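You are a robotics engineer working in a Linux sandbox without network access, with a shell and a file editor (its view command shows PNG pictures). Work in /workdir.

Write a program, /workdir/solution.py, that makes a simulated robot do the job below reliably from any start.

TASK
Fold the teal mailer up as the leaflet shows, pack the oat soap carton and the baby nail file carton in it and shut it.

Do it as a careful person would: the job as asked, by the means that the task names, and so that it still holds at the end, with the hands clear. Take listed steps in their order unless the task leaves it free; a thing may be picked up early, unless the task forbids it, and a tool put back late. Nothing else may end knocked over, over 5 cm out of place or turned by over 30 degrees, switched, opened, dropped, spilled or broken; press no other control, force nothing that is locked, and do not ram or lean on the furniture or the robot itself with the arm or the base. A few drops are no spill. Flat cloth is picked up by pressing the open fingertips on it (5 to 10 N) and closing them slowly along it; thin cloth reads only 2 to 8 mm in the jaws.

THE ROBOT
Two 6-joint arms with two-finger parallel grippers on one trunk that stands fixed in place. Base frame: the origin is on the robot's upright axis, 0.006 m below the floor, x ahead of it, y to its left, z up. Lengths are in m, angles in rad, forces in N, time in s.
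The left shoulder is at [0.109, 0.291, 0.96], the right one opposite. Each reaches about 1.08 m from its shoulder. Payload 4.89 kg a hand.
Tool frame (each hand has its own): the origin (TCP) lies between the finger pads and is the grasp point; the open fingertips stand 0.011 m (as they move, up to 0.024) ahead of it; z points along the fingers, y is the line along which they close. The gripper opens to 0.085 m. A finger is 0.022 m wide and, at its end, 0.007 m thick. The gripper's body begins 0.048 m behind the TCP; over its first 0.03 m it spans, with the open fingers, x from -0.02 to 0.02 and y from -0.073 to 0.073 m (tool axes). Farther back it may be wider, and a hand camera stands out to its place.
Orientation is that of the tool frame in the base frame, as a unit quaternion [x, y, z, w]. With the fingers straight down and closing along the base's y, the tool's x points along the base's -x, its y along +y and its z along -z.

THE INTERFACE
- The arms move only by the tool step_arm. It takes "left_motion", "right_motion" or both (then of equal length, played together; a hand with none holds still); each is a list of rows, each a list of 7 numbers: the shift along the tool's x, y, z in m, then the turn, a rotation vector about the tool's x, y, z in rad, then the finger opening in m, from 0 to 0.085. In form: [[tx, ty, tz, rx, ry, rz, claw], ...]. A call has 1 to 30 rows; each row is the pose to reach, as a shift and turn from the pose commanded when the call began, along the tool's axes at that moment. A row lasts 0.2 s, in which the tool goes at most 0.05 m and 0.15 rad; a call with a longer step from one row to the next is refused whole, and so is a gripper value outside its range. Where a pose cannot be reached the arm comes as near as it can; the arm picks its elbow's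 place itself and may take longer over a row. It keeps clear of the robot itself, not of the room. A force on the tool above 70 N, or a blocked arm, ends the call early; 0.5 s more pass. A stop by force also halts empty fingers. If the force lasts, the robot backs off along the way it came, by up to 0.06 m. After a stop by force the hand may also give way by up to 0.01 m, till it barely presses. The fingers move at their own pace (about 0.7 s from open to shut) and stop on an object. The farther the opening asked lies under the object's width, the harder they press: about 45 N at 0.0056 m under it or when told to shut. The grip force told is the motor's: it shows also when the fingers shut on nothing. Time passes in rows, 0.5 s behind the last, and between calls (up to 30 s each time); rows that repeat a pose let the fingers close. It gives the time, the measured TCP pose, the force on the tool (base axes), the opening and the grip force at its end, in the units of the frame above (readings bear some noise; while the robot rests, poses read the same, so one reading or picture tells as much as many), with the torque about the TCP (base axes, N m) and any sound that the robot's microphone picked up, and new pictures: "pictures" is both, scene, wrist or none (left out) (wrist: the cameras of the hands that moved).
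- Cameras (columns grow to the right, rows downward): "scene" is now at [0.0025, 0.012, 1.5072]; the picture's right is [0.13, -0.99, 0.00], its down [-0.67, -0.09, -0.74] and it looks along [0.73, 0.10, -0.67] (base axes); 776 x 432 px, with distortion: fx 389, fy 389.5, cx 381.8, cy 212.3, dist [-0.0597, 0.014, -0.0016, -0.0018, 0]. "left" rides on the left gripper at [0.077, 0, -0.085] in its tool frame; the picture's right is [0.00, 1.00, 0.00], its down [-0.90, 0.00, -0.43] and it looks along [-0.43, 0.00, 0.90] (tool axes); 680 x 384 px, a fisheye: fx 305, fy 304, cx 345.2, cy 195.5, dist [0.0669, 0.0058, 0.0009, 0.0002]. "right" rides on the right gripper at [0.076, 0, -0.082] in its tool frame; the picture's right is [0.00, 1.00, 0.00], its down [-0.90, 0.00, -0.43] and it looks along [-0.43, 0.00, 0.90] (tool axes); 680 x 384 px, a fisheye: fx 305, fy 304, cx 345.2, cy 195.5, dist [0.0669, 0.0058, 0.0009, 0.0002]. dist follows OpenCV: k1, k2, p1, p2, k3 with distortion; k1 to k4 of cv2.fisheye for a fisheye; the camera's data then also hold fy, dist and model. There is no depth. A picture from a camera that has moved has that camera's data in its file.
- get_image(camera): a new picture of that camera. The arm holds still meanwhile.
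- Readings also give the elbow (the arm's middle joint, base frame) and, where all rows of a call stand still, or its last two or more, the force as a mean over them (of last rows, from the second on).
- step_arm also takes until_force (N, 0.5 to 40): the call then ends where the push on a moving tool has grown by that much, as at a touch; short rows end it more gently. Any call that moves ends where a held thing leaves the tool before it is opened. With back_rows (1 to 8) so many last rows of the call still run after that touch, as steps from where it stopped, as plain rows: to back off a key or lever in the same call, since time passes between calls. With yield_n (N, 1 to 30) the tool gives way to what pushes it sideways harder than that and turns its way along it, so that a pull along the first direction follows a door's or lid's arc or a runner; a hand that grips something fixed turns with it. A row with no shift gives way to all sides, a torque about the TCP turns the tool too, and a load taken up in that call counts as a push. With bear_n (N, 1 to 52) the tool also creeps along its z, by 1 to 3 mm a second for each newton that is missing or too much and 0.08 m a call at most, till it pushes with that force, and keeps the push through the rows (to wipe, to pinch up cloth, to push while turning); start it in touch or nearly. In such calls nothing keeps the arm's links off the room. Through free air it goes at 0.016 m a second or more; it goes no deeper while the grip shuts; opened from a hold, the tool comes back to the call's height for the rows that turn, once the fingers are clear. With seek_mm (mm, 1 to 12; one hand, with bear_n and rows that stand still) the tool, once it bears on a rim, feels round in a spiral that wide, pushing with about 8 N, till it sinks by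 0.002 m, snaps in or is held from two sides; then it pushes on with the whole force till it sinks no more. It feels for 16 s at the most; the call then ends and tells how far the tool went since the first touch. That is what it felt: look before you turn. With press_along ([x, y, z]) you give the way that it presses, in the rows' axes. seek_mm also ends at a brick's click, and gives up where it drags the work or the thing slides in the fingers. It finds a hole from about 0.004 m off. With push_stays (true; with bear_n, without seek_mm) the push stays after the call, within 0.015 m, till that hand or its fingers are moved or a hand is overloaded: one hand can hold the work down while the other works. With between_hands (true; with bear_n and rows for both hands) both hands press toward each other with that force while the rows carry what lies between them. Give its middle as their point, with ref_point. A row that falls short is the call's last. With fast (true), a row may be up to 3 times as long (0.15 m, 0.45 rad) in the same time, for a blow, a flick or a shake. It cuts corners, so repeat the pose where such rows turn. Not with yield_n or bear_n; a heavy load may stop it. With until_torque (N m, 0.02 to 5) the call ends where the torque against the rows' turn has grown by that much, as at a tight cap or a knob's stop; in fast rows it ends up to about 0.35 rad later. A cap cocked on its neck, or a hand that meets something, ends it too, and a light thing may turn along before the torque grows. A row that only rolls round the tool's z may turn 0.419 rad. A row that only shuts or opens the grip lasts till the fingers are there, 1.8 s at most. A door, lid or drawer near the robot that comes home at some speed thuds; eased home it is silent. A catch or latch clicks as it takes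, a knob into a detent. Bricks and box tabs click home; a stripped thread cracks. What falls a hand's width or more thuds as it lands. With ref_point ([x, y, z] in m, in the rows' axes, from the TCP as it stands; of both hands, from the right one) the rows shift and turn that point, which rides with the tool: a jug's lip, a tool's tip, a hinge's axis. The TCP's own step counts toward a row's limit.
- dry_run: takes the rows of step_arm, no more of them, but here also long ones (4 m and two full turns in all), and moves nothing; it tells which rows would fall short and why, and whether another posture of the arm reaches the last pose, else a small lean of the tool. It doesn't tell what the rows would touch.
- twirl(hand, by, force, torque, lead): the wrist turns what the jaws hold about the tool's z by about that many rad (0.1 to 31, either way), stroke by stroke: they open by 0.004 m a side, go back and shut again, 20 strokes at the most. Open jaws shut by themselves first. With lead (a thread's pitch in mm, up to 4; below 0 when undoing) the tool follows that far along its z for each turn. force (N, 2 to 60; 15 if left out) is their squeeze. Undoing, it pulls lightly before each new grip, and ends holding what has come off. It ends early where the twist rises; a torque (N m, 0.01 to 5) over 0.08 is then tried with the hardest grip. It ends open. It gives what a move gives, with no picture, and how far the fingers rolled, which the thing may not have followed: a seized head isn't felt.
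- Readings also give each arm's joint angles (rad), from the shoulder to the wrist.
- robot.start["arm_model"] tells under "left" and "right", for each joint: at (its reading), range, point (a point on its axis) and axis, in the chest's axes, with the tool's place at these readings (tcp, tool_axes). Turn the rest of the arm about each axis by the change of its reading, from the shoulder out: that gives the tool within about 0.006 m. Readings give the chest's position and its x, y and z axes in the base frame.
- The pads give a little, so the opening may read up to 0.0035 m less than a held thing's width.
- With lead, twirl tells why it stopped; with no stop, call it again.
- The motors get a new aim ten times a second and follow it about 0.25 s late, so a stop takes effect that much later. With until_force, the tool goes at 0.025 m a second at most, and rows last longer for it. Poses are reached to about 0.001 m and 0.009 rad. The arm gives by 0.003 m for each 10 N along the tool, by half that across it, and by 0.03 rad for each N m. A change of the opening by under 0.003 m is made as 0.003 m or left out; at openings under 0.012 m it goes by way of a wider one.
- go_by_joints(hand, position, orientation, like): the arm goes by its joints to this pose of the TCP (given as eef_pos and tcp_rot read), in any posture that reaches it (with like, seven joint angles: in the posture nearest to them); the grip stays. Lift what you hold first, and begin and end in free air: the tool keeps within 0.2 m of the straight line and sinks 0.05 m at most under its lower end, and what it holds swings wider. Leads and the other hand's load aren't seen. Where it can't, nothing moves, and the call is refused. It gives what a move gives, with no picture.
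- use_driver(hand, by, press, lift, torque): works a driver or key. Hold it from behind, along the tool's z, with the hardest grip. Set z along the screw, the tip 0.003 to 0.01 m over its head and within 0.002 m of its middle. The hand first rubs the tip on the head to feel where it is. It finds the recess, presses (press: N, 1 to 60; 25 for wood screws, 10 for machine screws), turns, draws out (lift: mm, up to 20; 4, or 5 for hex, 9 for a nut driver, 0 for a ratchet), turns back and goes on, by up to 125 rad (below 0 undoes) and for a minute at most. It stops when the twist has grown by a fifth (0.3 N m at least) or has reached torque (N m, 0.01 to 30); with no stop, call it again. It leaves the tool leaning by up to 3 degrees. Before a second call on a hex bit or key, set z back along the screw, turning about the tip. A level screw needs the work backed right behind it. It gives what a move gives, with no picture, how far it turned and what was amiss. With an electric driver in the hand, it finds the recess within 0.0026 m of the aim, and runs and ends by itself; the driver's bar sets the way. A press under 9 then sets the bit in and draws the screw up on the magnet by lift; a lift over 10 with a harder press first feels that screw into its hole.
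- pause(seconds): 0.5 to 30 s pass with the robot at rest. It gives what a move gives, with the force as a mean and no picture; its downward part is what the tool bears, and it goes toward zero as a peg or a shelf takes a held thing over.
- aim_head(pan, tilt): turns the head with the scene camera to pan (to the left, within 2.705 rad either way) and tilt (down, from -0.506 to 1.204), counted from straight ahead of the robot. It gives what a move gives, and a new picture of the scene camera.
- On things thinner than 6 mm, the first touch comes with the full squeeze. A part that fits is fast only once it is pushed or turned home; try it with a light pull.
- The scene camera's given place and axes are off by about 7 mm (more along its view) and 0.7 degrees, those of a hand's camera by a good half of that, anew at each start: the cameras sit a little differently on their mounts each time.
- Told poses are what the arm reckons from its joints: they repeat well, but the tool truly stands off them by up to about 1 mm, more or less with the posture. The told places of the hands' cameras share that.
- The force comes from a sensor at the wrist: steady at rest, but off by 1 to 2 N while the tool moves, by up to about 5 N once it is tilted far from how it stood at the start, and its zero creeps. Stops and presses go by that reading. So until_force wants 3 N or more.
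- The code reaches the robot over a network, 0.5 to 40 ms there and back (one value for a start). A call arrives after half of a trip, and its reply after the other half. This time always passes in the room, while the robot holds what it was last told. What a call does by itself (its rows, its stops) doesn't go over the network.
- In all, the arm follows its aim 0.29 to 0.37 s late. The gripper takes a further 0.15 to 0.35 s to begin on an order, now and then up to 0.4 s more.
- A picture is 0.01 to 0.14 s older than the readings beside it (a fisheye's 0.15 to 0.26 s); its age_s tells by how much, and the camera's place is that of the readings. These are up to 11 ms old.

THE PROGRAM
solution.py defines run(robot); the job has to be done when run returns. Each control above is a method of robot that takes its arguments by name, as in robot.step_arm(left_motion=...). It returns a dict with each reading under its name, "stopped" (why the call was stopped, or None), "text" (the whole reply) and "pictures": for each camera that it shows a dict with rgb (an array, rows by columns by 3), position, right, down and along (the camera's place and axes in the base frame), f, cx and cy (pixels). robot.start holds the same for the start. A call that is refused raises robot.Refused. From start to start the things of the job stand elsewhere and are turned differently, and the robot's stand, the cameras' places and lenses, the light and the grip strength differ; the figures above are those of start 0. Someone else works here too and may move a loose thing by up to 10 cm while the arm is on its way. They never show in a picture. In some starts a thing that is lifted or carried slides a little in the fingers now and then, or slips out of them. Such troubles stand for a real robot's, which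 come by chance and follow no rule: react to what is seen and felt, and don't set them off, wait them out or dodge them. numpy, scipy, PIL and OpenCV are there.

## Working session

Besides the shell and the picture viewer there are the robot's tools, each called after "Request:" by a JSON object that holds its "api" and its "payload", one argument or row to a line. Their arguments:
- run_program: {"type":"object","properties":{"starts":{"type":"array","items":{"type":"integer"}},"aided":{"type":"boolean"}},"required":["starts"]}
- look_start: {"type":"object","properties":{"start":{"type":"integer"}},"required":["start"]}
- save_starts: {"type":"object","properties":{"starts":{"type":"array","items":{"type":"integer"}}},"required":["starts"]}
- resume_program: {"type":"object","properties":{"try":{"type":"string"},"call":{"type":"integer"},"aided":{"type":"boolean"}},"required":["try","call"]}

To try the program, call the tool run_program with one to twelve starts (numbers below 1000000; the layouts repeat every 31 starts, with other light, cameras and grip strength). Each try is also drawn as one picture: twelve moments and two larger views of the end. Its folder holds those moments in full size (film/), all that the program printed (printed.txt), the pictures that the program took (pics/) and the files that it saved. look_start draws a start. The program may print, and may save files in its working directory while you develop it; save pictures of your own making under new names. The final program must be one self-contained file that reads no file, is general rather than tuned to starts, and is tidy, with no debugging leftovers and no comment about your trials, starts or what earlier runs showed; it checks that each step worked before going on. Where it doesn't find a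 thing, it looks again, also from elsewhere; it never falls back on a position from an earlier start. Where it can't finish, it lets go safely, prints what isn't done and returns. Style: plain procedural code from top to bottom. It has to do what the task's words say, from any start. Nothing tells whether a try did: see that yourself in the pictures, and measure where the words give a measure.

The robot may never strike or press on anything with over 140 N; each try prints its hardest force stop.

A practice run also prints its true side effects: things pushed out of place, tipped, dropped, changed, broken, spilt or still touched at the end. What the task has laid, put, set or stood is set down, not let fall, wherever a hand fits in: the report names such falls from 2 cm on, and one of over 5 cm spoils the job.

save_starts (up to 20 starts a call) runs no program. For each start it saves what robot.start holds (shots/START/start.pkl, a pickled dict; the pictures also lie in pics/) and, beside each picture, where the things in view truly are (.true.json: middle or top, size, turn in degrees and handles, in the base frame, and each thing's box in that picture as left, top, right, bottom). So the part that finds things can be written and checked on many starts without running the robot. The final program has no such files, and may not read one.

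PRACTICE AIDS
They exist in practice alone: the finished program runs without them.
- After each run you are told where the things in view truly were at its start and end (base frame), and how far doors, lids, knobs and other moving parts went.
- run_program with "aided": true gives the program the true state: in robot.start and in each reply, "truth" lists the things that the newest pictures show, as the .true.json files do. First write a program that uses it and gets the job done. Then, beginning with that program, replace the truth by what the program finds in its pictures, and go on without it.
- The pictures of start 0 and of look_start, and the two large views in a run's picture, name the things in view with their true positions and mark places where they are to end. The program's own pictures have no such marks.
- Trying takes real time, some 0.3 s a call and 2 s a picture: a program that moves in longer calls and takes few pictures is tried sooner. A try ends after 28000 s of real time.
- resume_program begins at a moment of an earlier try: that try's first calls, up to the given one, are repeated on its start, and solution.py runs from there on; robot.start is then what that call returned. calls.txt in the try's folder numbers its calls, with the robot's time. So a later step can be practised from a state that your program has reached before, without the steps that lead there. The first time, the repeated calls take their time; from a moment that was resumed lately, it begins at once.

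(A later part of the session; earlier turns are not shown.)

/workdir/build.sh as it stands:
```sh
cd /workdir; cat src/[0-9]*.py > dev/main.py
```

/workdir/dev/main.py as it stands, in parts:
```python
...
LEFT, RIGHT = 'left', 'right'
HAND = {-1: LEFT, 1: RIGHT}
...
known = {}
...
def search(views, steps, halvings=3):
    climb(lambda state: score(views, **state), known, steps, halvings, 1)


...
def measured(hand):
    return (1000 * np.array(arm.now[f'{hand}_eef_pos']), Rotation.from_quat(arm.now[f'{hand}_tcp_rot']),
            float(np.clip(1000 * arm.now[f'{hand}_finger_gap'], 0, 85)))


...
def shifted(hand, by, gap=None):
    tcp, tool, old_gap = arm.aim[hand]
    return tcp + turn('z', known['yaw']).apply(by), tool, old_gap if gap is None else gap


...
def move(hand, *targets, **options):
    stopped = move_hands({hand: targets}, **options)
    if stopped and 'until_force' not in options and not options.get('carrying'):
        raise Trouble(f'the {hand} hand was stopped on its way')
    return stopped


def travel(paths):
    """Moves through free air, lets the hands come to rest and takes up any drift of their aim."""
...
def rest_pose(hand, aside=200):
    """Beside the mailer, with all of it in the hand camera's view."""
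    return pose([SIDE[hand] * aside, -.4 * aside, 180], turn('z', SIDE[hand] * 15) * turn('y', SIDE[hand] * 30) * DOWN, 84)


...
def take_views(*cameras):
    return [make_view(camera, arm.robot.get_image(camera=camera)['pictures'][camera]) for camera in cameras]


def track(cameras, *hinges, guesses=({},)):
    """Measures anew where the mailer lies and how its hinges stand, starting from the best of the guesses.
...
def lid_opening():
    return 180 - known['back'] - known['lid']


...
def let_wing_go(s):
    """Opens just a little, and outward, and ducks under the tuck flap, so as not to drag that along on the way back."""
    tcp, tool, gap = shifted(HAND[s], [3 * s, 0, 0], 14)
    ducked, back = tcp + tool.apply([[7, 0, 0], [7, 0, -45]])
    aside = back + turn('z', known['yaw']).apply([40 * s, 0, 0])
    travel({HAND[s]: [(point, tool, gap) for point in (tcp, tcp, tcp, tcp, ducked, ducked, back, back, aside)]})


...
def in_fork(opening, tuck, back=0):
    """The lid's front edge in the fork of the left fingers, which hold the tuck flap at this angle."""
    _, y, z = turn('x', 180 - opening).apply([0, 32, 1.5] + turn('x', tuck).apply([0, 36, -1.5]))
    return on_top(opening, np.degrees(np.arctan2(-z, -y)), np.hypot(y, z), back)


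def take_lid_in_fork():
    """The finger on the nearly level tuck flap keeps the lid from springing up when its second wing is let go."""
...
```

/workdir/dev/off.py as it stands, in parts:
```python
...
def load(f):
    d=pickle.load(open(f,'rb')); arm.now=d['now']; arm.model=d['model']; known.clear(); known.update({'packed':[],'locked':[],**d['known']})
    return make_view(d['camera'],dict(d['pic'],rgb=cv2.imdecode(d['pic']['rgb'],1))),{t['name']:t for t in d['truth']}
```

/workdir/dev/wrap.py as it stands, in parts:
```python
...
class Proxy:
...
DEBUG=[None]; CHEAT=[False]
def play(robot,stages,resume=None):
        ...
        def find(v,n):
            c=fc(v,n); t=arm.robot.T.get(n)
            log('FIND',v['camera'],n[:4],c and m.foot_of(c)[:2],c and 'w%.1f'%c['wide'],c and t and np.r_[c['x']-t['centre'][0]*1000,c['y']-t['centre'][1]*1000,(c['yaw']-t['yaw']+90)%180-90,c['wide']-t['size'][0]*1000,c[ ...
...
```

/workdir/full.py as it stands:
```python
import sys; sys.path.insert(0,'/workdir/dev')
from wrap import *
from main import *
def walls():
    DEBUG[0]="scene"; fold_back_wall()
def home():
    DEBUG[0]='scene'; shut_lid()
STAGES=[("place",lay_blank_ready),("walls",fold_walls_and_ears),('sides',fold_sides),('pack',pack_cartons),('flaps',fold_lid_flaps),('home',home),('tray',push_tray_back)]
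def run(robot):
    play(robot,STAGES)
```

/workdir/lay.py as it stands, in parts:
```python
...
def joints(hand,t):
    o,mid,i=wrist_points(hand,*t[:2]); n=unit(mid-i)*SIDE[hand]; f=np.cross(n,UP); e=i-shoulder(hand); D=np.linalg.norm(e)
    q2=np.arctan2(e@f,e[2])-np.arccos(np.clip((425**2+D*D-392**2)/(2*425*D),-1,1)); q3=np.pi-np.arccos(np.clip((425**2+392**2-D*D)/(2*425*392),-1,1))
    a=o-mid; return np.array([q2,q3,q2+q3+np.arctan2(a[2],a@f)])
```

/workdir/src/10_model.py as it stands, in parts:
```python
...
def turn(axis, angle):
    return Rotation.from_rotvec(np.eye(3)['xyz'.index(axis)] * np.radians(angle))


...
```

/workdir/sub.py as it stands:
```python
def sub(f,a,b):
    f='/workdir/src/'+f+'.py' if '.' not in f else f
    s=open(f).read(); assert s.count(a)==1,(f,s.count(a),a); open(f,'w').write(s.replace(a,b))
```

View /workdir/a.png

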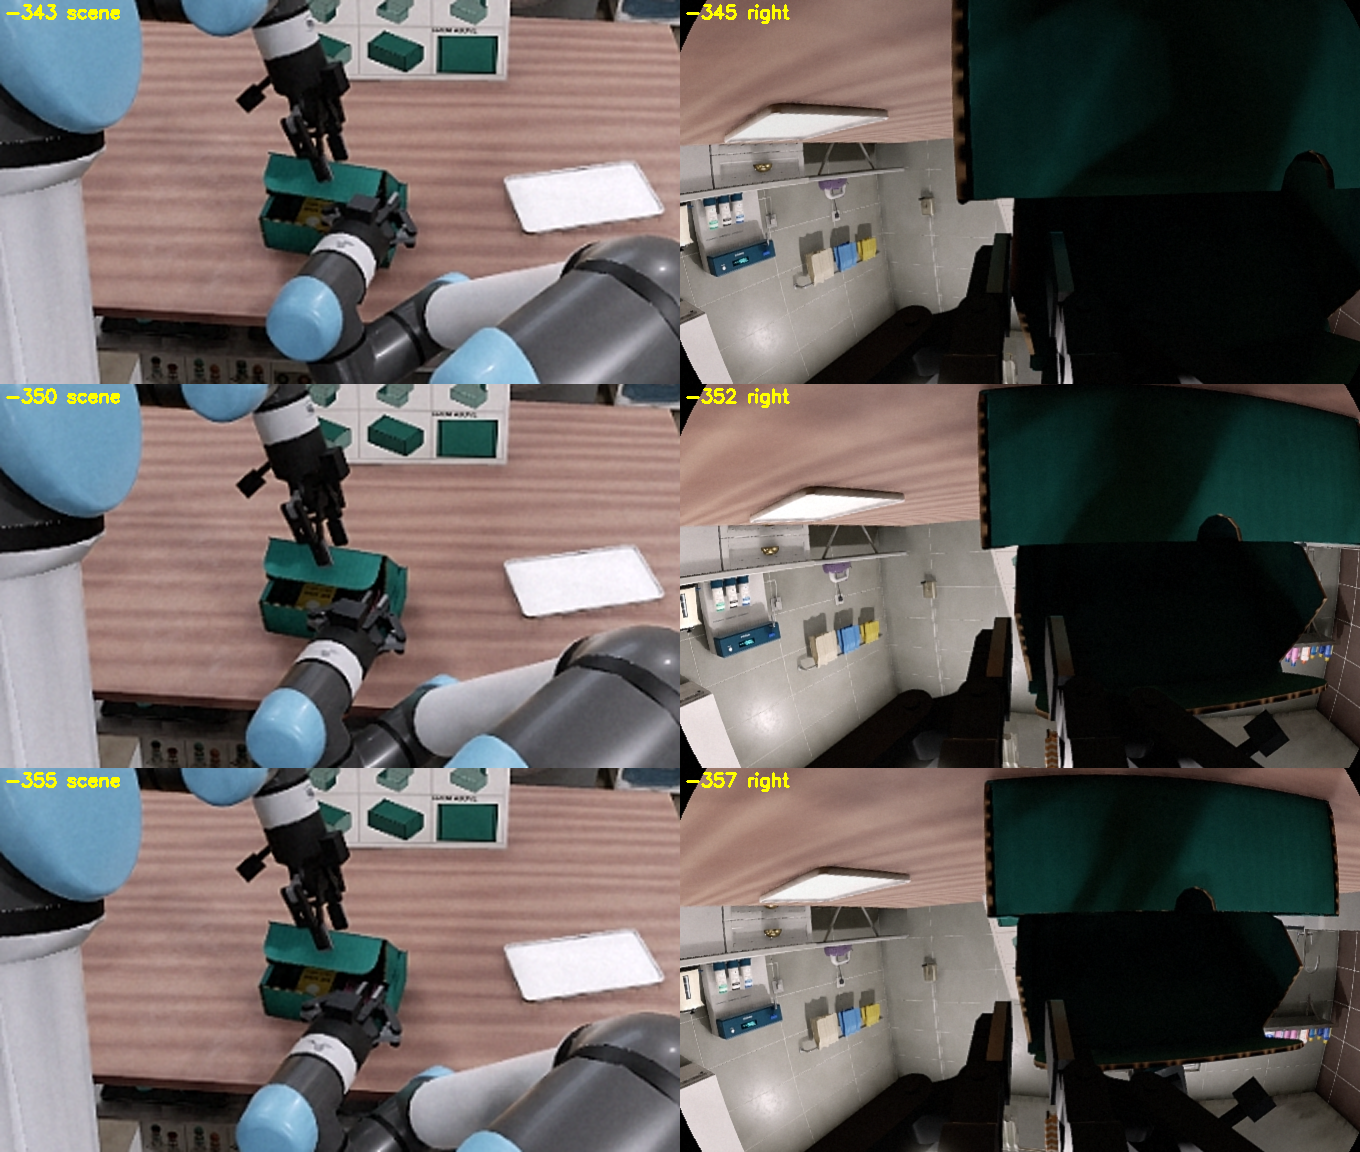

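```bash
cd /workdir && cat > exp_letgo.py <<'E'
import sys; sys.path.insert(0,'/workdir/dev')
from wrap import *
from main import *
def test():
    DEBUG[0]='scene'
    let_wing_go(-1)
    travel({LEFT: [rest_pose(LEFT)]})
    track([LEFT, 'scene'], 'tuck')
    known['tuck'] = max(72, known['tuck'])
    travel({LEFT: [in_fork(lid_opening(), known['tuck'], back) for back in (65, 30)]})
    move(LEFT, in_fork(lid_opening(), known['tuck']), step=8)
    s=1
    tcp, tool, gap = shifted(HAND[s], [3 * s, 0, 0], 14)
    ducked, back = tcp + tool.apply([[7, 0, 0], [7, 0, -45]])
    move(RIGHT,*[(point, tool, gap) for point in (tcp, tcp, tcp, tcp, ducked, ducked, back, back)])
    take_views('scene','left','right')
def run(robot):
    play(robot,[('home',test)],('088_start1007',332))
E
cp exp_letgo.py solution.py
```

```text
(no output)
```

Request:
{"api": "resume_program", "payload": {
  "try": "088_start1007",
  "call": 332,
  "aided": true
}}

```text
start 1007: the program ran to its end; ended at 612 s after 10 calls; force stops 0; side effects: gift box flap is still touched; picture: runs/090_start1007/film.png
truly, at the start (base frame, m): teal mailer middle [0.642, 0.232, 0.748], turned -120.0 degrees; oat soap carton middle [0.82, -0.172, 0.76], turned 111.0 degrees; teal mailer inside top [0.645, 0.23, 0.749], turned -120.0 degrees; baby nail file carton middle [0.784, -0.078, 0.759], turned 111.0 degrees; teal mailer left wall top middle [0.722, 0.371, 0.748], turned to -0.0 degrees (shut 90.0, open 0.0); teal mailer left outer wall middle [0.704, 0.341, 0.748], turned to 0.0 degrees (shut 90.0, open 0.0); teal mailer left front ear middle [0.624, 0.375, 0.748], turned to -0.0 degrees (shut 90.0, open 0.0); teal mailer left inner wall middle [0.739, 0.401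, 0.748], turned to -0.0 degrees (shut 90.0, open 0.0); teal mailer left back ear middle [0.774, 0.289, 0.748], turned to 0.0 degrees (shut 90.0, open 0.0); teal mailer front wall middle [0.566, 0.276, 0.748], turned to -0.0 degrees (shut 90.0, open 0.0); teal mailer back wall middle [0.718, 0.188, 0.748], turned to -0.0 degrees (shut 90.0, open 0.0); teal mailer left lid wing middle [0.846, 0.237, 0.748], turned to 0.0 degrees (shut 90.0, open 0.0); teal mailer lid middle [0.793, 0.145, 0.748], turned to -0.0 degrees (shut 90.0, open 0.0); teal mailer right front ear middle [0.51, 0.176, 0.748], turned to -0.0 degrees (shut 90.0, open 0.0); teal mailer right outer wall middle [0.58, 0.124, 0.748], turned to 0.0 degrees (shut 90.0, open 0.0); teal mailer right back ear middle [0.66, 0.09, 0.748], turned to 0.0 degrees (shut 90.0, open 0.0)
truly, at the end (base frame, m): teal mailer middle [0.663, 0.24, 0.748], turned -92.0 degrees; oat soap carton middle [0.677, 0.274, 0.759], turned 88.0 degrees; baby nail file carton middle [0.673, 0.207, 0.758], turned 88.0 degrees; teal mailer tuck flap middle [0.622, 0.241, 0.887], turned to 67.7 degrees (shut 90.0, open 0.0); teal mailer lid middle [0.684, 0.239, 0.853], turned to 38.2 degrees (shut 90.0, open 0.0); teal mailer right lid wing middle [0.663, 0.157, 0.839], turned to 87.4 degrees (shut 90.0, open 0.0); teal mailer right wall top middle [0.66, 0.15, 0.811], turned to 91.2 degrees (shut 90.0, open 0.0); teal mailer right outer wall middle [0.66, 0.147, 0.779], turned to 89.6 degrees (shut 90.0, open 0.0); teal mailer left lid wing middle [0.668, 0.323, 0.839], turned to 87.3 degrees (shut 90.0, open 0.0); teal mailer front wall middle [0.607, 0.242, 0.779], turned to 89.5 degrees (shut 90.0, open 0.0); teal mailer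 left wall top middle [0.666, 0.33, 0.81], turned to 93.7 degrees (shut 90.0, open 0.0); teal mailer back wall middle [0.719, 0.238, 0.779], turned to 91.2 degrees (shut 90.0, open 0.0); teal mailer left inner wall middle [0.666, 0.326, 0.779], turned to 85.6 degrees (shut 90.0, open 0.0); teal mailer left outer wall middle [0.667, 0.334, 0.779], turned to 89.6 degrees (shut 90.0, open 0.0); gift tray middle [0.802, -0.125, 0.751], turned 111.0 degrees
truly, parts that move: teal mailer left wall top turns from 90 (shut) to 0 (open) degrees: -0 at the start, -0 to 93.7 on the way, 93.7 at the end; teal mailer left outer wall turns from 90 (shut) to 0 (open) degrees: 0 at the start, 0 to 89.6 on the way, 89.6 at the end; teal mailer left front ear turns from 90 (shut) to 0 (open) degrees: -0 at the start, -0 to -0 on the way, -0 at the end; teal mailer left inner wall turns from 90 (shut) to 0 (open) degrees: -0 at the start, -0 to 85.6 on the way, 85.6 at the end; teal mailer left back ear turns from 90 (shut) to 0 (open) degrees: 0 at the start, 0 to 0 on the way, 0 at the end; teal mailer front wall turns from 90 (shut) to 0 (open) degrees: -0 at the start, -0 to 89.5 on the way, 89.5 at the end; teal mailer back wall turns from 90 (shut) to 0 (open) degrees: -0 at the start, -0 to 91.2 on the way, 91.2 at the end; teal mailer left lid wing turns from 90 (shut) to 0 (open) degrees: 0 at the start, 0 to 94.9 on the way, 87.3 at the end
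```

```bash
cd /workdir && cut -c1-230 runs/090_start1007/log.txt; tail -8 runs/090_start1007/calls.txt | cut -c1-200
```

```text
== home @332 t=598 real=0
333 let_wing_go:1395 l[-120.2 -47.6 104. ] F[-1. 1.8 -2.6] g14.0/0.0 M[-0.6 0.3 1.7 -0.8 0. ] rw=93 rt=91 rfe=90 ri=88 ro=90 lw=87 lt=94 lid=36 tuck=55 lo=90 li=86 front=90
334 test:7 l[-200.6 -79.8 179.6] F[-0. -0.7 -0.4] g84.3/0.0 back=91
337 test:10 l[0.4 -8.3 165.9] F[0. 0. -0.3] g57.1/0.0 M[-1. -0.1 1.7 0.1 0. ]
338 test:11 l[9. -14.6 139.9] F[-2.9 0.3 5.8] g57.7/1.4 M[0.1 -2.1 1.7 1.1 0. ] tuck=70
339 test:15 r[80.7 -45.8 103.5] F[-1.1 -0.4 -2.6] g14.0/0.0 M[-0. -0.1 1.7 2.1 0. ] tuck=68 lid=38 rw=87
== END @342 t=612 real=52
335 604.8 s get_image
336 604.8 s get_image
337 608.1 s step_arm
338 609.6 s step_arm
339 612.2 s step_arm
340 612.2 s get_image
341 612.2 s get_image
342 612.2 s get_image
```

```bash
cd /workdir && python3 - <<'E'
s=open('exp_letgo.py').read()
s=s.replace("    take_views('scene','left','right')\n","    for a in (5,10,15,20,30):\n        move(RIGHT,(back+turn('z', known['yaw']).apply([a * s, 0, 0]),tool,gap),wait=1)\n        if a in (15,30): take_views('scene','left','right')\n")
open('solution.py','w').write(s)
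E
```

```text
(no output)
```

Request:
{"api": "resume_program", "payload": {
  "try": "088_start1007",
  "call": 332,
  "aided": true
}}

```text
start 1007: the program ran to its end; ended at 618 s after 18 calls; force stops 0; side effects: gift box flap is still touched; picture: runs/091_start1007/film.png
truly, at the start (base frame, m): teal mailer middle [0.642, 0.232, 0.748], turned -120.0 degrees; oat soap carton middle [0.82, -0.172, 0.76], turned 111.0 degrees; teal mailer inside top [0.645, 0.23, 0.749], turned -120.0 degrees; baby nail file carton middle [0.784, -0.078, 0.759], turned 111.0 degrees; teal mailer left wall top middle [0.722, 0.371, 0.748], turned to -0.0 degrees (shut 90.0, open 0.0); teal mailer left outer wall middle [0.704, 0.341, 0.748], turned to 0.0 degrees (shut 90.0, open 0.0); teal mailer left front ear middle [0.624, 0.375, 0.748], turned to -0.0 degrees (shut 90.0, open 0.0); teal mailer left inner wall middle [0.739, 0.401, 0.748], turned to -0.0 degrees (shut 90.0, open 0.0); teal mailer left back ear middle [0.774, 0.289, 0.748], turned to 0.0 degrees (shut 90.0, open 0.0); teal mailer front wall middle [0.566, 0.276, 0.748], turned to -0.0 degrees (shut 90.0, open 0.0); teal mailer back wall middle [0.718, 0.188, 0.748], turned to -0.0 degrees (shut 90.0, open 0.0); teal mailer left lid wing middle [0.846, 0.237, 0.748], turned to 0.0 degrees (shut 90.0, open 0.0); teal mailer lid middle [0.793, 0.145, 0.748], turned to -0.0 degrees (shut 90.0, open 0.0); teal mailer right front ear middle [0.51, 0.176, 0.748], turned to -0.0 degrees (shut 90.0, open 0.0); teal mailer right outer wall middle [0.58, 0.124, 0.748], turned to 0.0 degrees (shut 90.0, open 0.0); teal mailer right back ear middle [0.66, 0.09, 0.748], turned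 to 0.0 degrees (shut 90.0, open 0.0)
truly, at the end (base frame, m): teal mailer middle [0.663, 0.24, 0.748], turned -92.0 degrees; oat soap carton middle [0.677, 0.273, 0.759], turned 88.0 degrees; teal mailer inside top [0.667, 0.24, 0.749], turned -92.0 degrees; baby nail file carton middle [0.673, 0.207, 0.758], turned 88.0 degrees; teal mailer tuck flap middle [0.622, 0.241, 0.887], turned to 67.8 degrees (shut 90.0, open 0.0); teal mailer lid middle [0.684, 0.239, 0.853], turned to 38.2 degrees (shut 90.0, open 0.0); teal mailer right lid wing middle [0.662, 0.157, 0.839], turned to 87.4 degrees (shut 90.0, open 0.0); teal mailer right wall top middle [0.66, 0.15, 0.811], turned to 91.2 degrees (shut 90.0, open 0.0); teal mailer right front ear middle [0.628, 0.151, 0.778], turned to 89.5 degrees (shut 90.0, open 0.0); teal mailer right outer wall middle [0.66, 0.146, 0.779], turned to 89.6 degrees (shut 90.0, open 0.0); teal mailer left lid wing middle [0.669, 0.323, 0.839], turned to 87.3 degrees (shut 90.0, open 0.0); teal mailer front wall middle [0.607, 0.242, 0.779], turned to 89.5 degrees (shut 90.0, open 0.0); teal mailer left wall top middle [0.667, 0.33, 0.81], turned to 93.7 degrees (shut 90.0, open 0.0); teal mailer back wall middle [0.719, 0.238, 0.779], turned to 91.2 degrees (shut 90.0, open 0.0); teal mailer left inner wall middle [0.667, 0.326, 0.779], turned to 85.6 degrees (shut 90.0, open 0.0); teal mailer left outer wall middle [0.667, 0.333, 0.779], turned to 89.6 degrees (shut 90.0, open 0.0)
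truly, parts that move: teal mailer left wall top turns from 90 (shut) to 0 (open) degrees: -0 at the start, -0 to 93.7 on the way, 93.7 at the end; teal mailer left outer wall turns from 90 (shut) to 0 (open) degrees: 0 at the start, 0 to 89.6 on the way, 89.6 at the end; teal mailer left front ear turns from 90 (shut) to 0 (open) degrees: -0 at the start, -0 to -0 on the way, -0 at the end; teal mailer left inner wall turns from 90 (shut) to 0 (open) degrees: -0 at the start, -0 to 85.6 on the way, 85.6 at the end; teal mailer left back ear turns from 90 (shut) to 0 (open) degrees: 0 at the start, 0 to 0 on the way, 0 at the end; teal mailer front wall turns from 90 (shut) to 0 (open) degrees: -0 at the start, -0 to 89.5 on the way, 89.5 at the end; teal mailer back wall turns from 90 (shut) to 0 (open) degrees: -0 at the start, -0 to 91.2 on the way, 91.2 at the end; teal mailer left lid wing turns from 90 (shut) to 0 (open) degrees: 0 at the start, 0 to 94.9 on the way, 87.3 at the end
```

```bash
cd /workdir && cut -c1-230 runs/091_start1007/log.txt | tail -9
```

```text
337 test:10 l[-0.1 -8.1 165.8] F[-0. 0. -0.3] g57.1/0.0 M[-1. -0.1 1.7 0.1 0. ]
338 test:11 l[9.3 -14.7 139.8] F[-3.8 0.3 5.2] g57.7/1.2 M[0.1 -2.1 1.7 1.1 0. ] tuck=70
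339 test:15 r[80.1 -46.5 103.8] F[-1.5 -0.5 -2.4] g14.0/0.2 M[-0. -0.1 1.7 2.1 0. ] lid=38 rw=87
340 test:17 r[85.3 -46.4 103.7] F[-2.4 -0.9 -2.3] g14.0/0.1 
341 test:17 r[91. -46.4 103.9] F[-1.2 -1.3 -1.8] g14.0/0.0 
342 test:17 r[95.4 -46.3 103.7] F[-1.1 -0.7 -2. ] g14.0/0.1 
346 test:17 r[100.6 -46.1 104.1] F[-1.7 -0.6 -2.2] g14.0/0.0 
347 test:17 r[110.4 -46.2 103.8] F[-1.6 -1.3 -2.2] g14.0/0.0 
== END @350 t=618 real=67
```

```bash
cd /workdir && cat > solution.py <<'E'
import sys; sys.path.insert(0,'/workdir/dev')
from wrap import *
from main import *
def test():
    DEBUG[0]='scene'
    take_lid_in_fork()
    take_views('scene','left','right')
def run(robot):
    play(robot,[('home',test)],('088_start1007',332))
E
grep -n "^33[5-9]\|^340" runs/088_start1007/calls.txt | cut -c1-200; grep -n "^35[0-3]" runs/087_start407/calls.txt; grep -n "^33[0-2]" runs/084_start1007/calls.txt
```

```text
335:335 604.8 s get_image
336:336 604.8 s get_image
337:337 608.2 s step_arm
338:338 609.8 s step_arm
339:339 612.9 s step_arm
340:340 616.8 s step_arm
350:350 612.0 s step_arm
351:351 613.4 s step_arm
352:352 615.6 s step_arm
353:353 619.4 s step_arm
330:330 608.5 s step_arm
331:331 610.8 s step_arm
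332:332 614.7 s step_arm
```

Request:
{"api": "resume_program", "payload": {
  "try": "088_start1007",
  "call": 332,
  "aided": true
}}

```text
start 1007: the program ran to its end; ended at 613 s after 10 calls; force stops 0; side effects: gift box flap is still touched; picture: runs/092_start1007/film.png
truly, at the start (base frame, m): teal mailer middle [0.642, 0.232, 0.748], turned -120.0 degrees; oat soap carton middle [0.82, -0.172, 0.76], turned 111.0 degrees; teal mailer inside top [0.645, 0.23, 0.749], turned -120.0 degrees; baby nail file carton middle [0.784, -0.078, 0.759], turned 111.0 degrees; teal mailer left wall top middle [0.722, 0.371, 0.748], turned to -0.0 degrees (shut 90.0, open 0.0); teal mailer left outer wall middle [0.704, 0.341, 0.748], turned to 0.0 degrees (shut 90.0, open 0.0); teal mailer left front ear middle [0.624, 0.375, 0.748], turned to -0.0 degrees (shut 90.0, open 0.0); teal mailer left inner wall middle [0.739, 0.401, 0.748], turned to -0.0 degrees (shut 90.0, open 0.0); teal mailer left back ear middle [0.774, 0.289, 0.748], turned to 0.0 degrees (shut 90.0, open 0.0); teal mailer front wall middle [0.566, 0.276, 0.748], turned to -0.0 degrees (shut 90.0, open 0.0); teal mailer back wall middle [0.718, 0.188, 0.748], turned to -0.0 degrees (shut 90.0, open 0.0); teal mailer left lid wing middle [0.846, 0.237, 0.748], turned to 0.0 degrees (shut 90.0, open 0.0); teal mailer lid middle [0.793, 0.145, 0.748], turned to -0.0 degrees (shut 90.0, open 0.0); teal mailer right front ear middle [0.51, 0.176, 0.748], turned to -0.0 degrees (shut 90.0, open 0.0); teal mailer right outer wall middle [0.58, 0.124, 0.748], turned to 0.0 degrees (shut 90.0, open 0.0); teal mailer right back ear middle [0.66, 0.09, 0.748], turned to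 0.0 degrees (shut 90.0, open 0.0)
truly, at the end (base frame, m): teal mailer middle [0.663, 0.24, 0.748], turned -92.0 degrees; oat soap carton middle [0.676, 0.273, 0.759], turned 88.0 degrees; teal mailer inside top [0.667, 0.239, 0.749], turned -92.0 degrees; baby nail file carton middle [0.673, 0.207, 0.758], turned 88.0 degrees; teal mailer tuck flap middle [0.622, 0.241, 0.887], turned to 68.0 degrees (shut 90.0, open 0.0); teal mailer lid middle [0.683, 0.239, 0.853], turned to 37.9 degrees (shut 90.0, open 0.0); teal mailer right lid wing middle [0.662, 0.156, 0.839], turned to 87.4 degrees (shut 90.0, open 0.0); teal mailer right wall top middle [0.659, 0.149, 0.811], turned to 91.2 degrees (shut 90.0, open 0.0); teal mailer right front ear middle [0.627, 0.151, 0.778], turned to 89.5 degrees (shut 90.0, open 0.0); teal mailer left lid wing middle [0.668, 0.323, 0.839], turned to 87.2 degrees (shut 90.0, open 0.0); teal mailer right outer wall middle [0.659, 0.146, 0.779], turned to 89.6 degrees (shut 90.0, open 0.0); teal mailer left wall top middle [0.666, 0.33, 0.81], turned to 93.7 degrees (shut 90.0, open 0.0); teal mailer front wall middle [0.606, 0.242, 0.779], turned to 89.5 degrees (shut 90.0, open 0.0); teal mailer back wall middle [0.719, 0.237, 0.779], turned to 91.2 degrees (shut 90.0, open 0.0); teal mailer left inner wall middle [0.666, 0.326, 0.779], turned to 85.6 degrees (shut 90.0, open 0.0); teal mailer left outer wall middle [0.667, 0.333, 0.779], turned to 89.6 degrees (shut 90.0, open 0.0)
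truly, parts that move: teal mailer left wall top turns from 90 (shut) to 0 (open) degrees: -0 at the start, -0 to 93.7 on the way, 93.7 at the end; teal mailer left outer wall turns from 90 (shut) to 0 (open) degrees: 0 at the start, 0 to 89.6 on the way, 89.6 at the end; teal mailer left front ear turns from 90 (shut) to 0 (open) degrees: -0 at the start, -0 to -0 on the way, -0 at the end; teal mailer left inner wall turns from 90 (shut) to 0 (open) degrees: -0 at the start, -0 to 85.6 on the way, 85.6 at the end; teal mailer left back ear turns from 90 (shut) to 0 (open) degrees: 0 at the start, 0 to 0 on the way, 0 at the end; teal mailer front wall turns from 90 (shut) to 0 (open) degrees: -0 at the start, -0 to 89.5 on the way, 89.5 at the end; teal mailer back wall turns from 90 (shut) to 0 (open) degrees: -0 at the start, -0 to 91.2 on the way, 91.2 at the end; teal mailer left lid wing turns from 90 (shut) to 0 (open) degrees: 0 at the start, 0 to 94.9 on the way, 87.2 at the end
```

```bash
cd /workdir && cut -c1-230 runs/092_start1007/log.txt | tail -4; tail -6 runs/092_start1007/calls.txt
```

```text
337 take_lid_in_fork:1468 l[0.4 -8.4 165.6] F[-0. 0. -0.4] g57.1/0.0 
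338 take_lid_in_fork:1469 l[8.9 -14.2 140.2] F[-3.4 0.4 4.7] g57.7/1.0 M[0.1 -2.1 1.7 1.1 0. ] tuck=70
339 let_wing_go:1395 r[120.4 -46.8 103.3] F[-1.1 -1.5 -2.6] g14.0/0.1 M[-0. -0.1 1.7 2.1 0. ] lid=38 rw=87
== END @342 t=613 real=55
337 608.2 s step_arm
338 609.7 s step_arm
339 612.8 s step_arm
340 612.8 s get_image
341 612.8 s get_image
342 612.9 s get_image
```

```bash
cd /workdir
cat lay.py; cat t16.py | head -40
```

```text
from dev.off import *
S=pickle.load(open('dev/survey.pkl','rb'))
def placed(s):
    st,T=shot(s); k,e,tray,_=S[s]; tr=truth(T); d=np.array([tr['x']-k['x'],tr['y']-k['y']])
    known.update(tr); known['edge']=(e[0]+d,e[1]); t=T.get('gift tray')
    known['tray']=np.float32(tray+d) if t is None else cv2.boxPoints((tuple(np.array(t['centre'][:2])*1000),(215,145),t['yaw']))
    w,dd,h=93.3,56.5,63
    outline = [[*p, 0] for panel in pattern(known).values() for p in panel[3]]+finger_room()
    work = [(LEFT, [-w, 2 * dd + h + 10, 30], turn('y', -8) * DOWN), (LEFT, [-45, 18, 100], DOWN), (RIGHT, [w, 0, 100], DOWN)]
    known.update(best_place(outline,work,[dd+38])); return T
def sing(hand,t):
    o,mid,i=wrist_points(hand,*t[:2]); return np.degrees(np.arccos(abs(unit(mid-i)@t[1].apply(UP))))
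def boxed():
    known['locked']=[h for h in HINGES[4:] if 'wing' not in h]; known.update(dict.fromkeys(known['locked'],90),front=88,back=88,lid=-25); known['left wing']=30
def true_carton(T,n):
    t=T[n]; return dict(x=t['centre'][0]*1000,y=t['centre'][1]*1000,z=known['z']+3,yaw=t['yaw'],wide=t['size'][0]*1000,long=t['size'][1]*1000,high=t['size'][2]*1000)
def joints(hand,t):
    o,mid,i=wrist_points(hand,*t[:2]); n=unit(mid-i)*SIDE[hand]; f=np.cross(n,UP); e=i-shoulder(hand); D=np.linalg.norm(e)
    q2=np.arctan2(e@f,e[2])-np.arccos(np.clip((425**2+D*D-392**2)/(2*425*D),-1,1)); q3=np.pi-np.arccos(np.clip((425**2+392**2-D*D)/(2*425*392),-1,1))
    a=o-mid; return np.array([q2,q3,q2+q3+np.arctan2(a[2],a@f)])
from dev.off import *
import re
for f in sorted(sum([glob.glob(f'/workdir/runs/{a}*/log.txt') for a in sys.argv[1:]],[])):
    r=re.search(r'== flaps @(\d+)',open(f).read())
    if not r: continue
    n,k,aim,model,st=pickle.load(open(f.replace('log.txt',f's{int(r[1]):03d}.pkl'),'rb'))
    known.clear(); known.update(k); arm.now=st; arm.model=model
    w=max(12,known['left wing'])
    print(f.split('/')[-2],int(f.split('start')[1].split('/')[0])%31,'%.0f %.0f %.0f'%(known['x'],known['y'],known['yaw']),'open %.0f wing %.0f'%(lid_opening(),w),
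      [round(spare_reach(LEFT,on_wing(-1,lid_opening(),w,64,b))) for b in (70,0)],[round(spare_reach(RIGHT,on_wing(1,o,ww,64,b))) for o,ww,b in ((90,12,70),(90,12,0),(100,94,0))],np.round(st['left_joint angles'],1).tolist())
```

```bash
cd /workdir && cat > t22.py <<'E'
from lay import *
import re
seen=set()
for f in sorted(glob.glob('/workdir/runs/0[78]*/log.txt'))[::-1]:
    txt=open(f).read(); r=re.search(r'== home @(\d+)',txt)
    if not r or 'real=0\n' in txt.split('== home')[1][:30]: continue
    n,k,aim,model,st=pickle.load(open(f.replace('log.txt',f's{int(r[1]):03d}.pkl'),'rb'))
    known.clear(); known.update(k); arm.now=st; arm.model=model
    lay=int(f.split('start')[1].split('/')[0])%31
    l=re.findall(r'let_wing_go:\d+ r\[.*',txt)
    o=[]
    for h in (LEFT,RIGHT):
        tcp,tool,g=aim[h]
        o.append([round(joints(h,(tcp+tool.apply([7,0,-b]),tool))[2],2) for b in (0,45,80)]+[round(st[h+'_joint angles'][4],2)])
    print(f.split('/')[-2],lay,*[' '.join(map(str,x)) + ' |' for x in o],l and l[0][l[0].find(' g'):][:70].split('soap')[0])
E
python3 t22.py; python3 -c "
import pickle
st=pickle.load(open('/workdir/shots/0/start.pkl','rb')); print(st['arm_model']['right']['range'] if isinstance(st['arm_model']['right'],dict) and 'range' in st['arm_model']['right'] else st['arm_model']['right'])"
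```

```text
088_start413 10 4.23 4.31 4.37 4.25 | 3.37 3.4 3.4 3.4 |  g14.1/0.0 M[0.6 -1.6 1.3 -0.7 0. ] rw=87
088_start412 9 4.4 4.48 4.55 4.4 | 3.63 3.63 3.62 3.64 |  g14.0/0.0 M[-0.8 -0.1 1.5 2.1 0. ] file[36. 4.5 13. 2.1 0. ] rw=87
088_start407 4 4.5 4.6 4.69 4.5 | 3.48 3.48 3.47 3.47 |  g14.0/0.0 M[-0.2 -1.8 -0.1 1.3 0. ] rw=87
088_start404 1 4.04 4.11 4.15 4.05 | 3.88 3.9 3.9 3.88 |  g14.0/0.2 M[-0.8 0.7 1.9 0.4 0. ] tuck=72 rw=87
088_start217 0 4.24 4.31 4.37 4.25 | 3.5 3.53 3.54 3.52 |  g13.9/0.0 M[-1. 0. 2. 1.8 0. ] lid=38 rw=88
088_start1007 15 4.48 4.57 4.66 4.48 | 3.5 3.49 3.47 3.51 |  g14.0/1.6 M[35.2 -4.4 1.7 -8. 0. ] 
087_start410 7 4.43 4.51 4.58 4.43 | 3.65 3.63 3.61 3.65 |  g14.0/0.1 M[-0.5 -1.5 -0.8 1. 0. ] rw=87
087_start407 4 4.5 4.6 4.69 4.5 | 3.46 3.46 3.45 3.46 |  g14.4/1.9 M[36.7 -4.1 0.1 -10.9 0. ] 
086_start405 2 4.35 4.42 4.48 4.35 | 3.68 3.69 3.69 3.69 |  g14.0/0.1 rw=87
086_start404 1 4.05 4.12 4.16 4.06 | 3.88 3.89 3.9 3.9 |  g14.0/0.0 rw=87
084_start247 30 4.41 4.51 4.58 4.41 | 3.13 3.16 3.16 3.19 |  g14.0/0.1 M[-0.9 -0.7 1. -0.2 0. ] rw=87
084_start227 10 4.23 4.31 4.37 4.23 | 3.4 3.41 3.41 3.42 |  g14.0/0.1 M[0.3 -0.3 1.7 -0. 0. ] rw=87
084_start1009 17 4.2 4.24 4.26 4.21 | 3.96 4.0 4.02 3.97 |  g13.9/0.0 rw=87
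084_start1007 15 4.48 4.57 4.66 4.48 | 3.51 3.5 3.48 3.53 |  g14.0/0.1 M[8.9 4.1 2.2 -6.2 0. ] 
084_start1006 14 4.29 4.34 4.38 4.31 | 3.86 3.9 3.91 3.88 |  g14.0/0.1 M[-0.3 -1.7 0.9 1.2 0. ] rw=87
084_start1005 13 4.38 4.46 4.52 4.39 | 3.54 3.58 3.61 3.56 |  g14.0/0.1 M[-0.4 -1.8 1. 0.6 0. ] rw=87
084_start1004 12 4.1 4.15 4.2 4.1 | 3.93 3.94 3.95 3.94 |  g14.0/0.2 M[-1.1 -1.7 0.2 0.2 0. ] rw=87
084_start1003 11 4.12 4.19 4.24 4.12 | 3.87 3.88 3.87 3.88 |  g14.0/0.2 M[-0.7 -0.7 0.9 1. 0. ] rw=87
084_start1002 10 4.18 4.26 4.32 4.19 | 3.32 3.32 3.32 3.33 |  g13.9/0.1 M[-0.6 -1.9 -0.3 0.8 0. ] file[-35.8 2.2 11.2 0.8 0. ] rw=8
084_start1001 9 4.39 4.48 4.55 4.4 | 3.58 3.57 3.55 3.6 |  g14.0/0.0 M[-1.2 -0.4 0.9 0.1 0. ] rw=87
083_start244 27 4.09 4.12 4.14 4.09 | 3.75 3.81 3.86 3.76 |  g14.0/0.1 rw=88
083_start243 26 4.21 4.27 4.3 4.22 | 3.77 3.82 3.85 3.77 |  g14.0/0.1 rw=87
083_start241 24 4.36 4.43 4.49 4.36 | 3.81 3.8 3.77 3.83 |  g14.0/0.0 M[0.6 -2. 1. 0.8 0. ] rw=87
083_start233 16 4.48 4.57 4.64 4.49 | 3.55 3.58 3.6 3.55 |  g14.0/0.0 M[-0.4 -0.5 0. 0.3 0. ] rw=87
083_start222 5 4.48 4.58 4.66 4.48 | 3.39 3.42 3.43 3.4 |  g14.0/0.1 rw=87
083_start217 0 4.22 4.3 4.36 4.23 | 3.42 3.43 3.44 3.43 |  g13.9/0.2 M[-1.8 2.6 1.7 2.5 0. ] 
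083_start216 30 4.47 4.57 4.65 4.47 | 3.18 3.21 3.22 3.2 |  g13.9/0.0 rw=87
079_start210 24 4.37 4.44 4.49 4.37 | 3.98 3.99 3.98 3.99 |  g14.0/0.0 rw=87
079_start202 16 4.52 4.6 4.67 4.53 | 3.66 3.71 3.74 3.66 |  g13.9/0.0 M[0.6 0.5 -0.4 -1.2 0. ] rw=87
074_start194 8 4.54 4.63 4.71 4.55 | 3.65 3.69 3.71 3.67 |  g14.0/0.1 M[-1.5 -1.6 0.7 1. 0. ] rw=87
074_start190 4 4.55 4.66 4.75 4.56 | 3.58 3.6 3.6 3.58 |  g13.9/0.1 M[-0.2 -0.9 0.3 0.9 0. ] rw=87
074_start186 0 4.3 4.38 4.44 4.31 | 3.6 3.63 3.65 3.6 |  g14.0/0.0 M[0. -2.1 -0.2 0.4 0. ] rw=87
074_start180 25 4.48 4.53 4.57 4.48 | 3.94 3.97 3.99 3.94 |  g14.0/0.0 rw=87
074_start175 20 4.3 4.39 4.45 4.3 | 3.78 3.73 3.68 3.8 |  g13.9/0.1 M[-1.1 -1.5 1.8 1.9 0. ] rw=87
074_start164 9 4.44 4.54 4.62 4.43 | 3.59 3.57 3.55 3.6 |  g14.0/0.0 rw=87
074_start160 5 4.54 4.64 4.73 4.55 | 3.51 3.55 3.57 3.52 |  g13.9/0.1 M[-0.8 -0.8 1.4 0.7 0. ] rw=87
074_start157 2 4.39 4.48 4.54 4.4 | 3.7 3.71 3.7 3.71 |  g14.1/0.0 rw=88
073_start172 17 4.27 4.32 4.35 4.26 | 3.97 4.01 4.02 3.98 |  g14.0/0.0 rw=87
073_start166 11 4.17 4.24 4.29 4.17 | 3.94 3.95 3.94 3.96 |  g13.9/0.0 rw=87
073_start164 9 4.45 4.54 4.61 4.45 | 3.68 3.68 3.68 3.68 |  g14.0/0.2 rw=87
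073_start159 4 4.55 4.66 4.74 4.56 | 3.63 3.65 3.66 3.64 |  g14.0/0.2 M[-2.4 -0.3 1.2 1. 0. ] rw=87
073_start154 30 4.51 4.62 4.71 4.51 | 3.24 3.27 3.29 3.25 |  g14.0/0.0 rw=87
073_start137 13 4.44 4.52 4.58 4.44 | 3.6 3.65 3.68 3.6 |  g14.1/0.1 M[-0.5 -0.3 2. 0.3 0. ] rw=87
073_start124 0 4.28 4.36 4.43 4.27 | 3.47 3.49 3.5 3.47 |  g14.1/0.1 M[0.5 -0.8 1.8 -0. 0. ] rw=87
073_start122 29 4.52 4.6 4.67 4.52 | 3.75 3.76 3.77 3.76 |  g14.0/0.1 M[-1.2 -0.6 0.9 0.6 0. ] rw=87
071_start6 6 4.21 4.27 4.31 4.21 | 3.88 3.91 3.93 3.88 |  g13.9/0.0 rw=87
071_start3 3 4.25 4.33 4.4 4.25 | 3.62 3.64 3.65 3.62 |  g14.0/0.0 M[-0.6 -2.3 1.1 1.6 0. ] rw=87
071_start152 28 4.32 4.4 4.46 4.33 | 3.71 3.74 3.75 3.72 |  g13.9/0.2 rw=87
071_start151 27 4.11 4.14 4.16 4.12 | 3.79 3.86 3.91 3.8 |  g14.0/0.0 rw=87
071_start132 8 4.53 4.61 4.68 4.54 | 3.71 3.75 3.77 3.71 |  g14.0/0.1 M[-1. -2.3 0.5 1.2 0. ] rw=87
071_start131 7 4.4 4.47 4.52 4.4 | 3.91 3.92 3.92 3.92 |  g14.0/0.2 M[-2.7 -1.7 1.3 0.2 0. ] rw=87
071_start124 0 4.54 4.64 4.73 4.53 | 3.21 3.32 3.38 3.22 |  g14.1/0.0 M[-0.7 -0.4 1.8 -0.1 0. ] rw=87
071_start122 29 4.51 4.6 4.66 4.51 | 3.78 3.79 3.8 3.79 |  g14.0/0.0 rw=87
071_start103 10 4.28 4.36 4.43 4.27 | 3.42 3.44 3.45 3.43 |  g13.9/0.1 M[-0. -0.2 0.3 0.3 0. ] rw=87
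070_start129 5 4.53 4.62 4.7 4.54 | 3.57 3.62 3.65 3.58 |  g14.0/0.0 M[0.1 -1.5 0.4 0.3 0. ] rw=87
070_start123 30 4.44 4.53 4.61 4.44 | 3.08 3.1 3.1 3.1 |  g14.0/0.0 rw=87
070_start122 29 4.53 4.62 4.69 4.52 | 3.72 3.73 3.72 3.73 |  g14.0/0.0 rw=87
070_start121 28 4.3 4.36 4.41 4.3 | 3.8 3.84 3.87 3.8 |  g14.1/0.1 rw=87
070_start120 27 4.13 4.17 4.19 4.14 | 3.81 3.88 3.92 3.81 |  g13.9/0.1 rw=87
070_start111 18 4.52 4.61 4.69 4.52 | 3.64 3.66 3.66 3.64 |  g14.0/0.1 M[-0.6 -1.9 1.2 -0.2 0. ] rw=87
070_start106 13 4.42 4.51 4.58 4.41 | 3.52 3.56 3.58 3.52 |  g14.0/0.0 M[0.4 -1.8 1.5 0. 0. ] rw=87
070_start103 10 4.29 4.37 4.44 4.29 | 3.45 3.47 3.48 3.45 |  g13.9/0.1 M[-0.2 -0.7 1.3 0.2 0. ] rw=87
070_start101 8 4.53 4.61 4.68 4.54 | 3.69 3.73 3.76 3.69 |  g14.1/0.1 rw=87
[[-2.96706, 2.96706], [-1.65806, 1.95477], [0.0, 0.0], [0.03491, 2.86234], [-1.15192, 4.76475], [-2.96706, 2.96706], [-3.05433, 3.05433]]
```

```bash
cd /workdir && grep -h seat_side runs/088_start407/log.txt runs/088_start217/log.txt runs/088_start1007/log.txt| cut -c1-170
```

```text
174 seat_side:1079 l[-89.8 15.5 30.6] F[0.2 2.6 1.1] g15.5/2.2 STOP stopped in row 5 (left hand): the held thing left the tool M[-3.7 2.2 -0.1 -1.2 0. ] li=126 lt=43
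175 seat_side:1079 l[-90.7 17.5 23.5] F[-1.7 1.7 5.7] g11.2/6.7 M[-2.4 4. -0.1 -1.2 0. ] li=122 lt=55
176 seat_side:1089 l[-91.2 17. 17.7] F[0.9 1.4 21.4] g9.9/3.5 li=113 lt=67
177 seat_side:1089 l[-91.2 16.9 17.1] F[0.8 -0.7 30.3] g9.7/3.7 
178 seat_side:1089 l[-91.4 16.6 16.6] F[0.5 -0.3 37.8] g9.9/3.8 
179 seat_side:1089 l[-91.2 16.5 16.3] F[0.1 -0. 47.5] g9.9/3.8 li=110 lt=70
180 seat_side:1089 l[-91.5 15.5 14.9] F[2.2 3.1 55.8] g12.0/0.1 li=107 lt=72
181 seat_side:1089 l[-91.9 15.3 12.8] F[1.8 2. 61.1] g12.0/0.1 heard: click, click M[-3.4 4.2 -0.1 -1.2 0. ] li=85 lt=95
182 seat_side:1092 l[-92.1 17.2 21. ] F[0. 1.7 -1.2] g12.0/0.3 M[-3.4 4.2 0.9 -1.2 0. ]
231 seat_side:1079 r[89.2 16.6 31.8] F[0.7 0.1 1.6] g15.5/2.4 H44 STOP stopped in row 5 (right hand): the held thing left the tool M[2.1 2.2 -0.1 1.2 0. ] ri=126 rt=43
232 seat_side:1079 r[91.1 17. 24.4] F[4.8 -1.4 6.9] g11.6/8.4 H44 ri=123 rt=53
233 seat_side:1089 r[91.6 17.7 19.4] F[5.1 -1.4 17.7] g9.9/4.3 H45 ri=120 rt=59
234 seat_side:1089 r[91.6 17.5 18.7] F[5.6 -0.7 24.3] g9.9/4.1 H45 
235 seat_side:1089 r[91.7 17.3 17.4] F[5.9 -0.5 29.1] g10.4/5.5 H45 ri=108 rt=72
236 seat_side:1089 r[91.5 17.2 16.3] F[6.2 -0.7 35.4] g10.4/6.5 H45 heard: click, click ri=99 rt=80
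237 seat_side:1089 r[91.8 16.9 15.7] F[1.9 -0.6 40.9] g10.4/5.8 H45 rt=83
238 seat_side:1092 r[92.7 16.9 21.9] F[0.2 0.7 1.1] g13.2/0.0 H47 M[2. 1.2 -0.1 1.2 0. ]
174 seat_side:1079 l[-90.8 16.3 22. ] F[-4. 0.2 -0.9] g9.9/9.5 M[-1. 2.4 2. -1. 0. ] lt=57
175 seat_side:1089 l[-91. 16.5 21. ] F[-2.5 -2.1 21.1] g9.5/7.3 li=118 lt=61
176 seat_side:1089 l[-91.3 16.8 20.2] F[-2.9 -2.7 27.7] g9.5/8.1 li=113 lt=67
177 seat_side:1089 l[-91.2 16.8 19.9] F[-3. -2.5 35.3] g9.5/7.9 
178 seat_side:1089 l[-91.1 16.3 19.4] F[-3.6 -3. 43.8] g9.5/8.2 M[-0.9 3.3 2. -1. 0. ]
179 seat_side:1089 l[-91.1 14.7 16.8] F[-0.9 -4.5 52. ] g11.9/0.0 li=109 lt=70
180 seat_side:1089 l[-91.1 14.6 16.6] F[-0.8 -3.9 59.9] g11.9/0.4 
181 seat_side:1092 l[-91.9 16.7 21.1] F[1. 0. -2.2] g11.9/0.5 M[-1.9 3.4 2. -1. 0. ] li=116 lt=62
182 seat_side:1079 l[-91.2 16.3 21.5] F[-3.3 0.4 -0.7] g9.5/6.7 M[-0.9 3.3 2. -1. 0. ] li=120 lt=59
183 seat_side:1089 l[-91.7 16.7 20.3] F[-3.1 -1.9 20.3] g9.5/6.5 li=113 lt=67
184 seat_side:1089 l[-91.6 16.7 19.8] F[-2.5 -2.6 28.5] g9.5/6.9 
185 seat_side:1089 l[-91.4 16.6 19.4] F[-3. -2.6 35.1] g9.5/6.2 
186 seat_side:1089 l[-91.4 16.4 18.9] F[-3.6 -3.3 43.8] g9.5/6.8 li=111 lt=69
187 seat_side:1089 l[-91.5 15.1 17.2] F[1.6 -3.8 52.5] g11.9/0.0 li=109 rfe=80
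188 seat_side:1089 l[-91.3 14.9 17. ] F[-0.1 -4. 59.9] g11.9/0.2 
189 seat_side:1092 l[-92.5 16.9 20.9] F[0.4 -0.1 -1.8] g11.9/0.6 M[-1.9 3.4 2. -1. 0. ] li=115 lt=63
190 seat_side:1079 l[-90.5 16.3 21.6] F[-3.7 0.1 -0. ] g9.2/18.2 M[-0.9 3.3 2. -1. 0. ] li=121 lt=59
191 seat_side:1089 l[-90.5 16.4 21.4] F[-3.5 -5.3 22.5] g9.2/18.4 
192 seat_side:1089 l[-90.5 16.5 21.3] F[-3.9 -6.3 31.1] g9.5/17.8 li=119 lt=61
193 seat_side:1089 l[-90.5 16.6 20.7] F[-3.9 -6.5 38.7] g9.5/19.6 li=115 lt=65
194 seat_side:1089 l[-90.5 16.6 20.5] F[-4.2 -7.4 47.8] g9.5/19.4 li=113 lt=67
195 seat_side:1089 l[-90.5 14.7 15.2] F[1.9 -4. 48.9] g11.6/0.2 heard: click, click li=85 lt=95
196 seat_side:1092 l[-92.2 16.6 21.4] F[-1.1 0.3 -2. ] g11.6/0.2 M[-1.8 4.4 3. -1. 1. ]
243 seat_side:1079 r[91.4 17. 22.8] F[2.8 -1.9 2.7] g9.2/9.4 H44 M[0.6 0.9 2. 0.8 0. ] ri=121 rt=58
244 seat_side:1089 r[91.5 17.1 22.3] F[2.8 -4. 21.8] g9.2/9.5 H45 ri=119 rt=61
245 seat_side:1089 r[91.2 17.2 21.7] F[3.5 -3.9 26.6] g9.5/11.7 H45 
246 seat_side:1089 r[91.6 17.6 20.1] F[4.1 -4.9 31.7] g9.5/11.1 H44 ri=112 rt=68
247 seat_side:1089 r[91.7 17.6 18.7] F[4. -5.4 36.4] g9.5/13.5 H44 ri=101 rt=79
248 seat_side:1089 r[91.5 17.5 18.2] F[5.3 -6.3 43.1] g9.5/12.3 H44 heard: click, click 
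249 seat_side:1089 r[90.2 15.3 14.6] F[0.4 -7.3 45.3] g11.9/0.7 H44 ri=86 rt=94
250 seat_side:1092 r[92.7 16.7 20.8] F[-0.9 -0.8 -2.3] g11.9/1.2 H46 
174 seat_side:1079 l[-90.5 16.4 23.2] F[-2.9 0.4 3. ] g9.2/17.9 M[0.1 3. 1.7 -1.6 0. ] li=122 lt=57 rbe=81
175 seat_side:1089 l[-90.6 16.3 23. ] F[-0.9 -2.4 29.4] g9.5/18.3 li=120 lt=60
176 seat_side:1089 l[-90.6 16.4 22.8] F[-1.3 -3.3 38. ] g9.5/19.0 
177 seat_side:1089 l[-90.5 16.6 22.2] F[-1.9 -4.1 44.4] g9.5/18.8 li=113 lt=67
178 seat_side:1089 l[-91.1 13.2 14.7] F[2.3 -3.6 45.6] g11.5/0.1 heard: click, click M[-0.9 3.1 1.7 -1.6 0. ] li=85 lt=95
179 seat_side:1092 l[-92.1 16.9 21.3] F[-0.1 0.9 -1.1] g11.5/0.0 M[-1.8 4.2 2.7 -1.6 1. ]
226 seat_side:1079 r[92. 17.3 22.1] F[2.6 -2.3 -0.4] g9.5/8.2 H46 M[1.7 -0.7 1.7 0.6 0. ] rt=58
227 seat_side:1089 r[91.8 17.2 21.5] F[0.5 -2.3 19.1] g9.5/8.1 H45 ri=119 rt=61
228 seat_side:1089 r[92. 17.5 20.3] F[2.4 -5.6 25. ] g9.5/7.5 H44 ri=114 rt=66
229 seat_side:1089 r[92.1 17.3 19. ] F[2.3 -3.4 29.8] g9.5/9.4 H44 ri=102 rt=78
230 seat_side:1089 r[92. 17.6 18.5] F[3.8 -4. 37.6] g9.5/9.0 H44 heard: click, click ri=100 rt=80
231 seat_side:1089 r[90.8 15.5 14.9] F[-1.7 -3.8 39.5] g12.0/0.3 H44 ri=86 rt=94
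232 seat_side:1092 r[93.3 17.1 21.1] F[-2.8 -0.9 -3.5] g12.0/0.2 H46 rt=92
```

```bash
cd /workdir && python3 - <<'E'
from sub import sub
sub('60_fold',"x, gap = x + s * 1.5, 12\n","x, gap = x + s * 1.5, 14 if clicked else 12\n")
sub('80_lid','''def let_wing_go(s):
    """Opens just a little, and outward, and ducks under the tuck flap, so as not to drag that along on the way back."""
    tcp, tool, gap = shifted(HAND[s], [3 * s, 0, 0], 14)
    ducked, back = tcp + tool.apply([[7, 0, 0], [7, 0, -45]])
    aside = back + turn('z', known['yaw']).apply([40 * s, 0, 0])
    travel({HAND[s]: [(point, tool, gap) for point in (tcp, tcp, tcp, tcp, ducked, ducked, back, back, aside)]})
''','''def let_wing_go(s, back=45):
    """Opens just a little, and outward, and ducks under the tuck flap, so as not to drag that along on the way back."""
    hand = HAND[s]
    tcp, tool, gap = shifted(hand, [3 * s, 0, 0], 14)
    for _ in range(3):
        move(hand, (tcp, tool, gap), wait=4)
        if measured(hand)[2] > gap - 3:
            break
    move(hand, *[(tcp + tool.apply([7, 0, z]), tool, gap) for z in (0, 0, -back)], step=12)
    travel({hand: [shifted(hand, [40 * s, 0, 0])]})
''')
sub('80_lid',"    let_wing_go(1)\n","    let_wing_go(1, back=80)\n")
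E
sh build.sh; cp full.py solution.py
```

```text
(no output)
```

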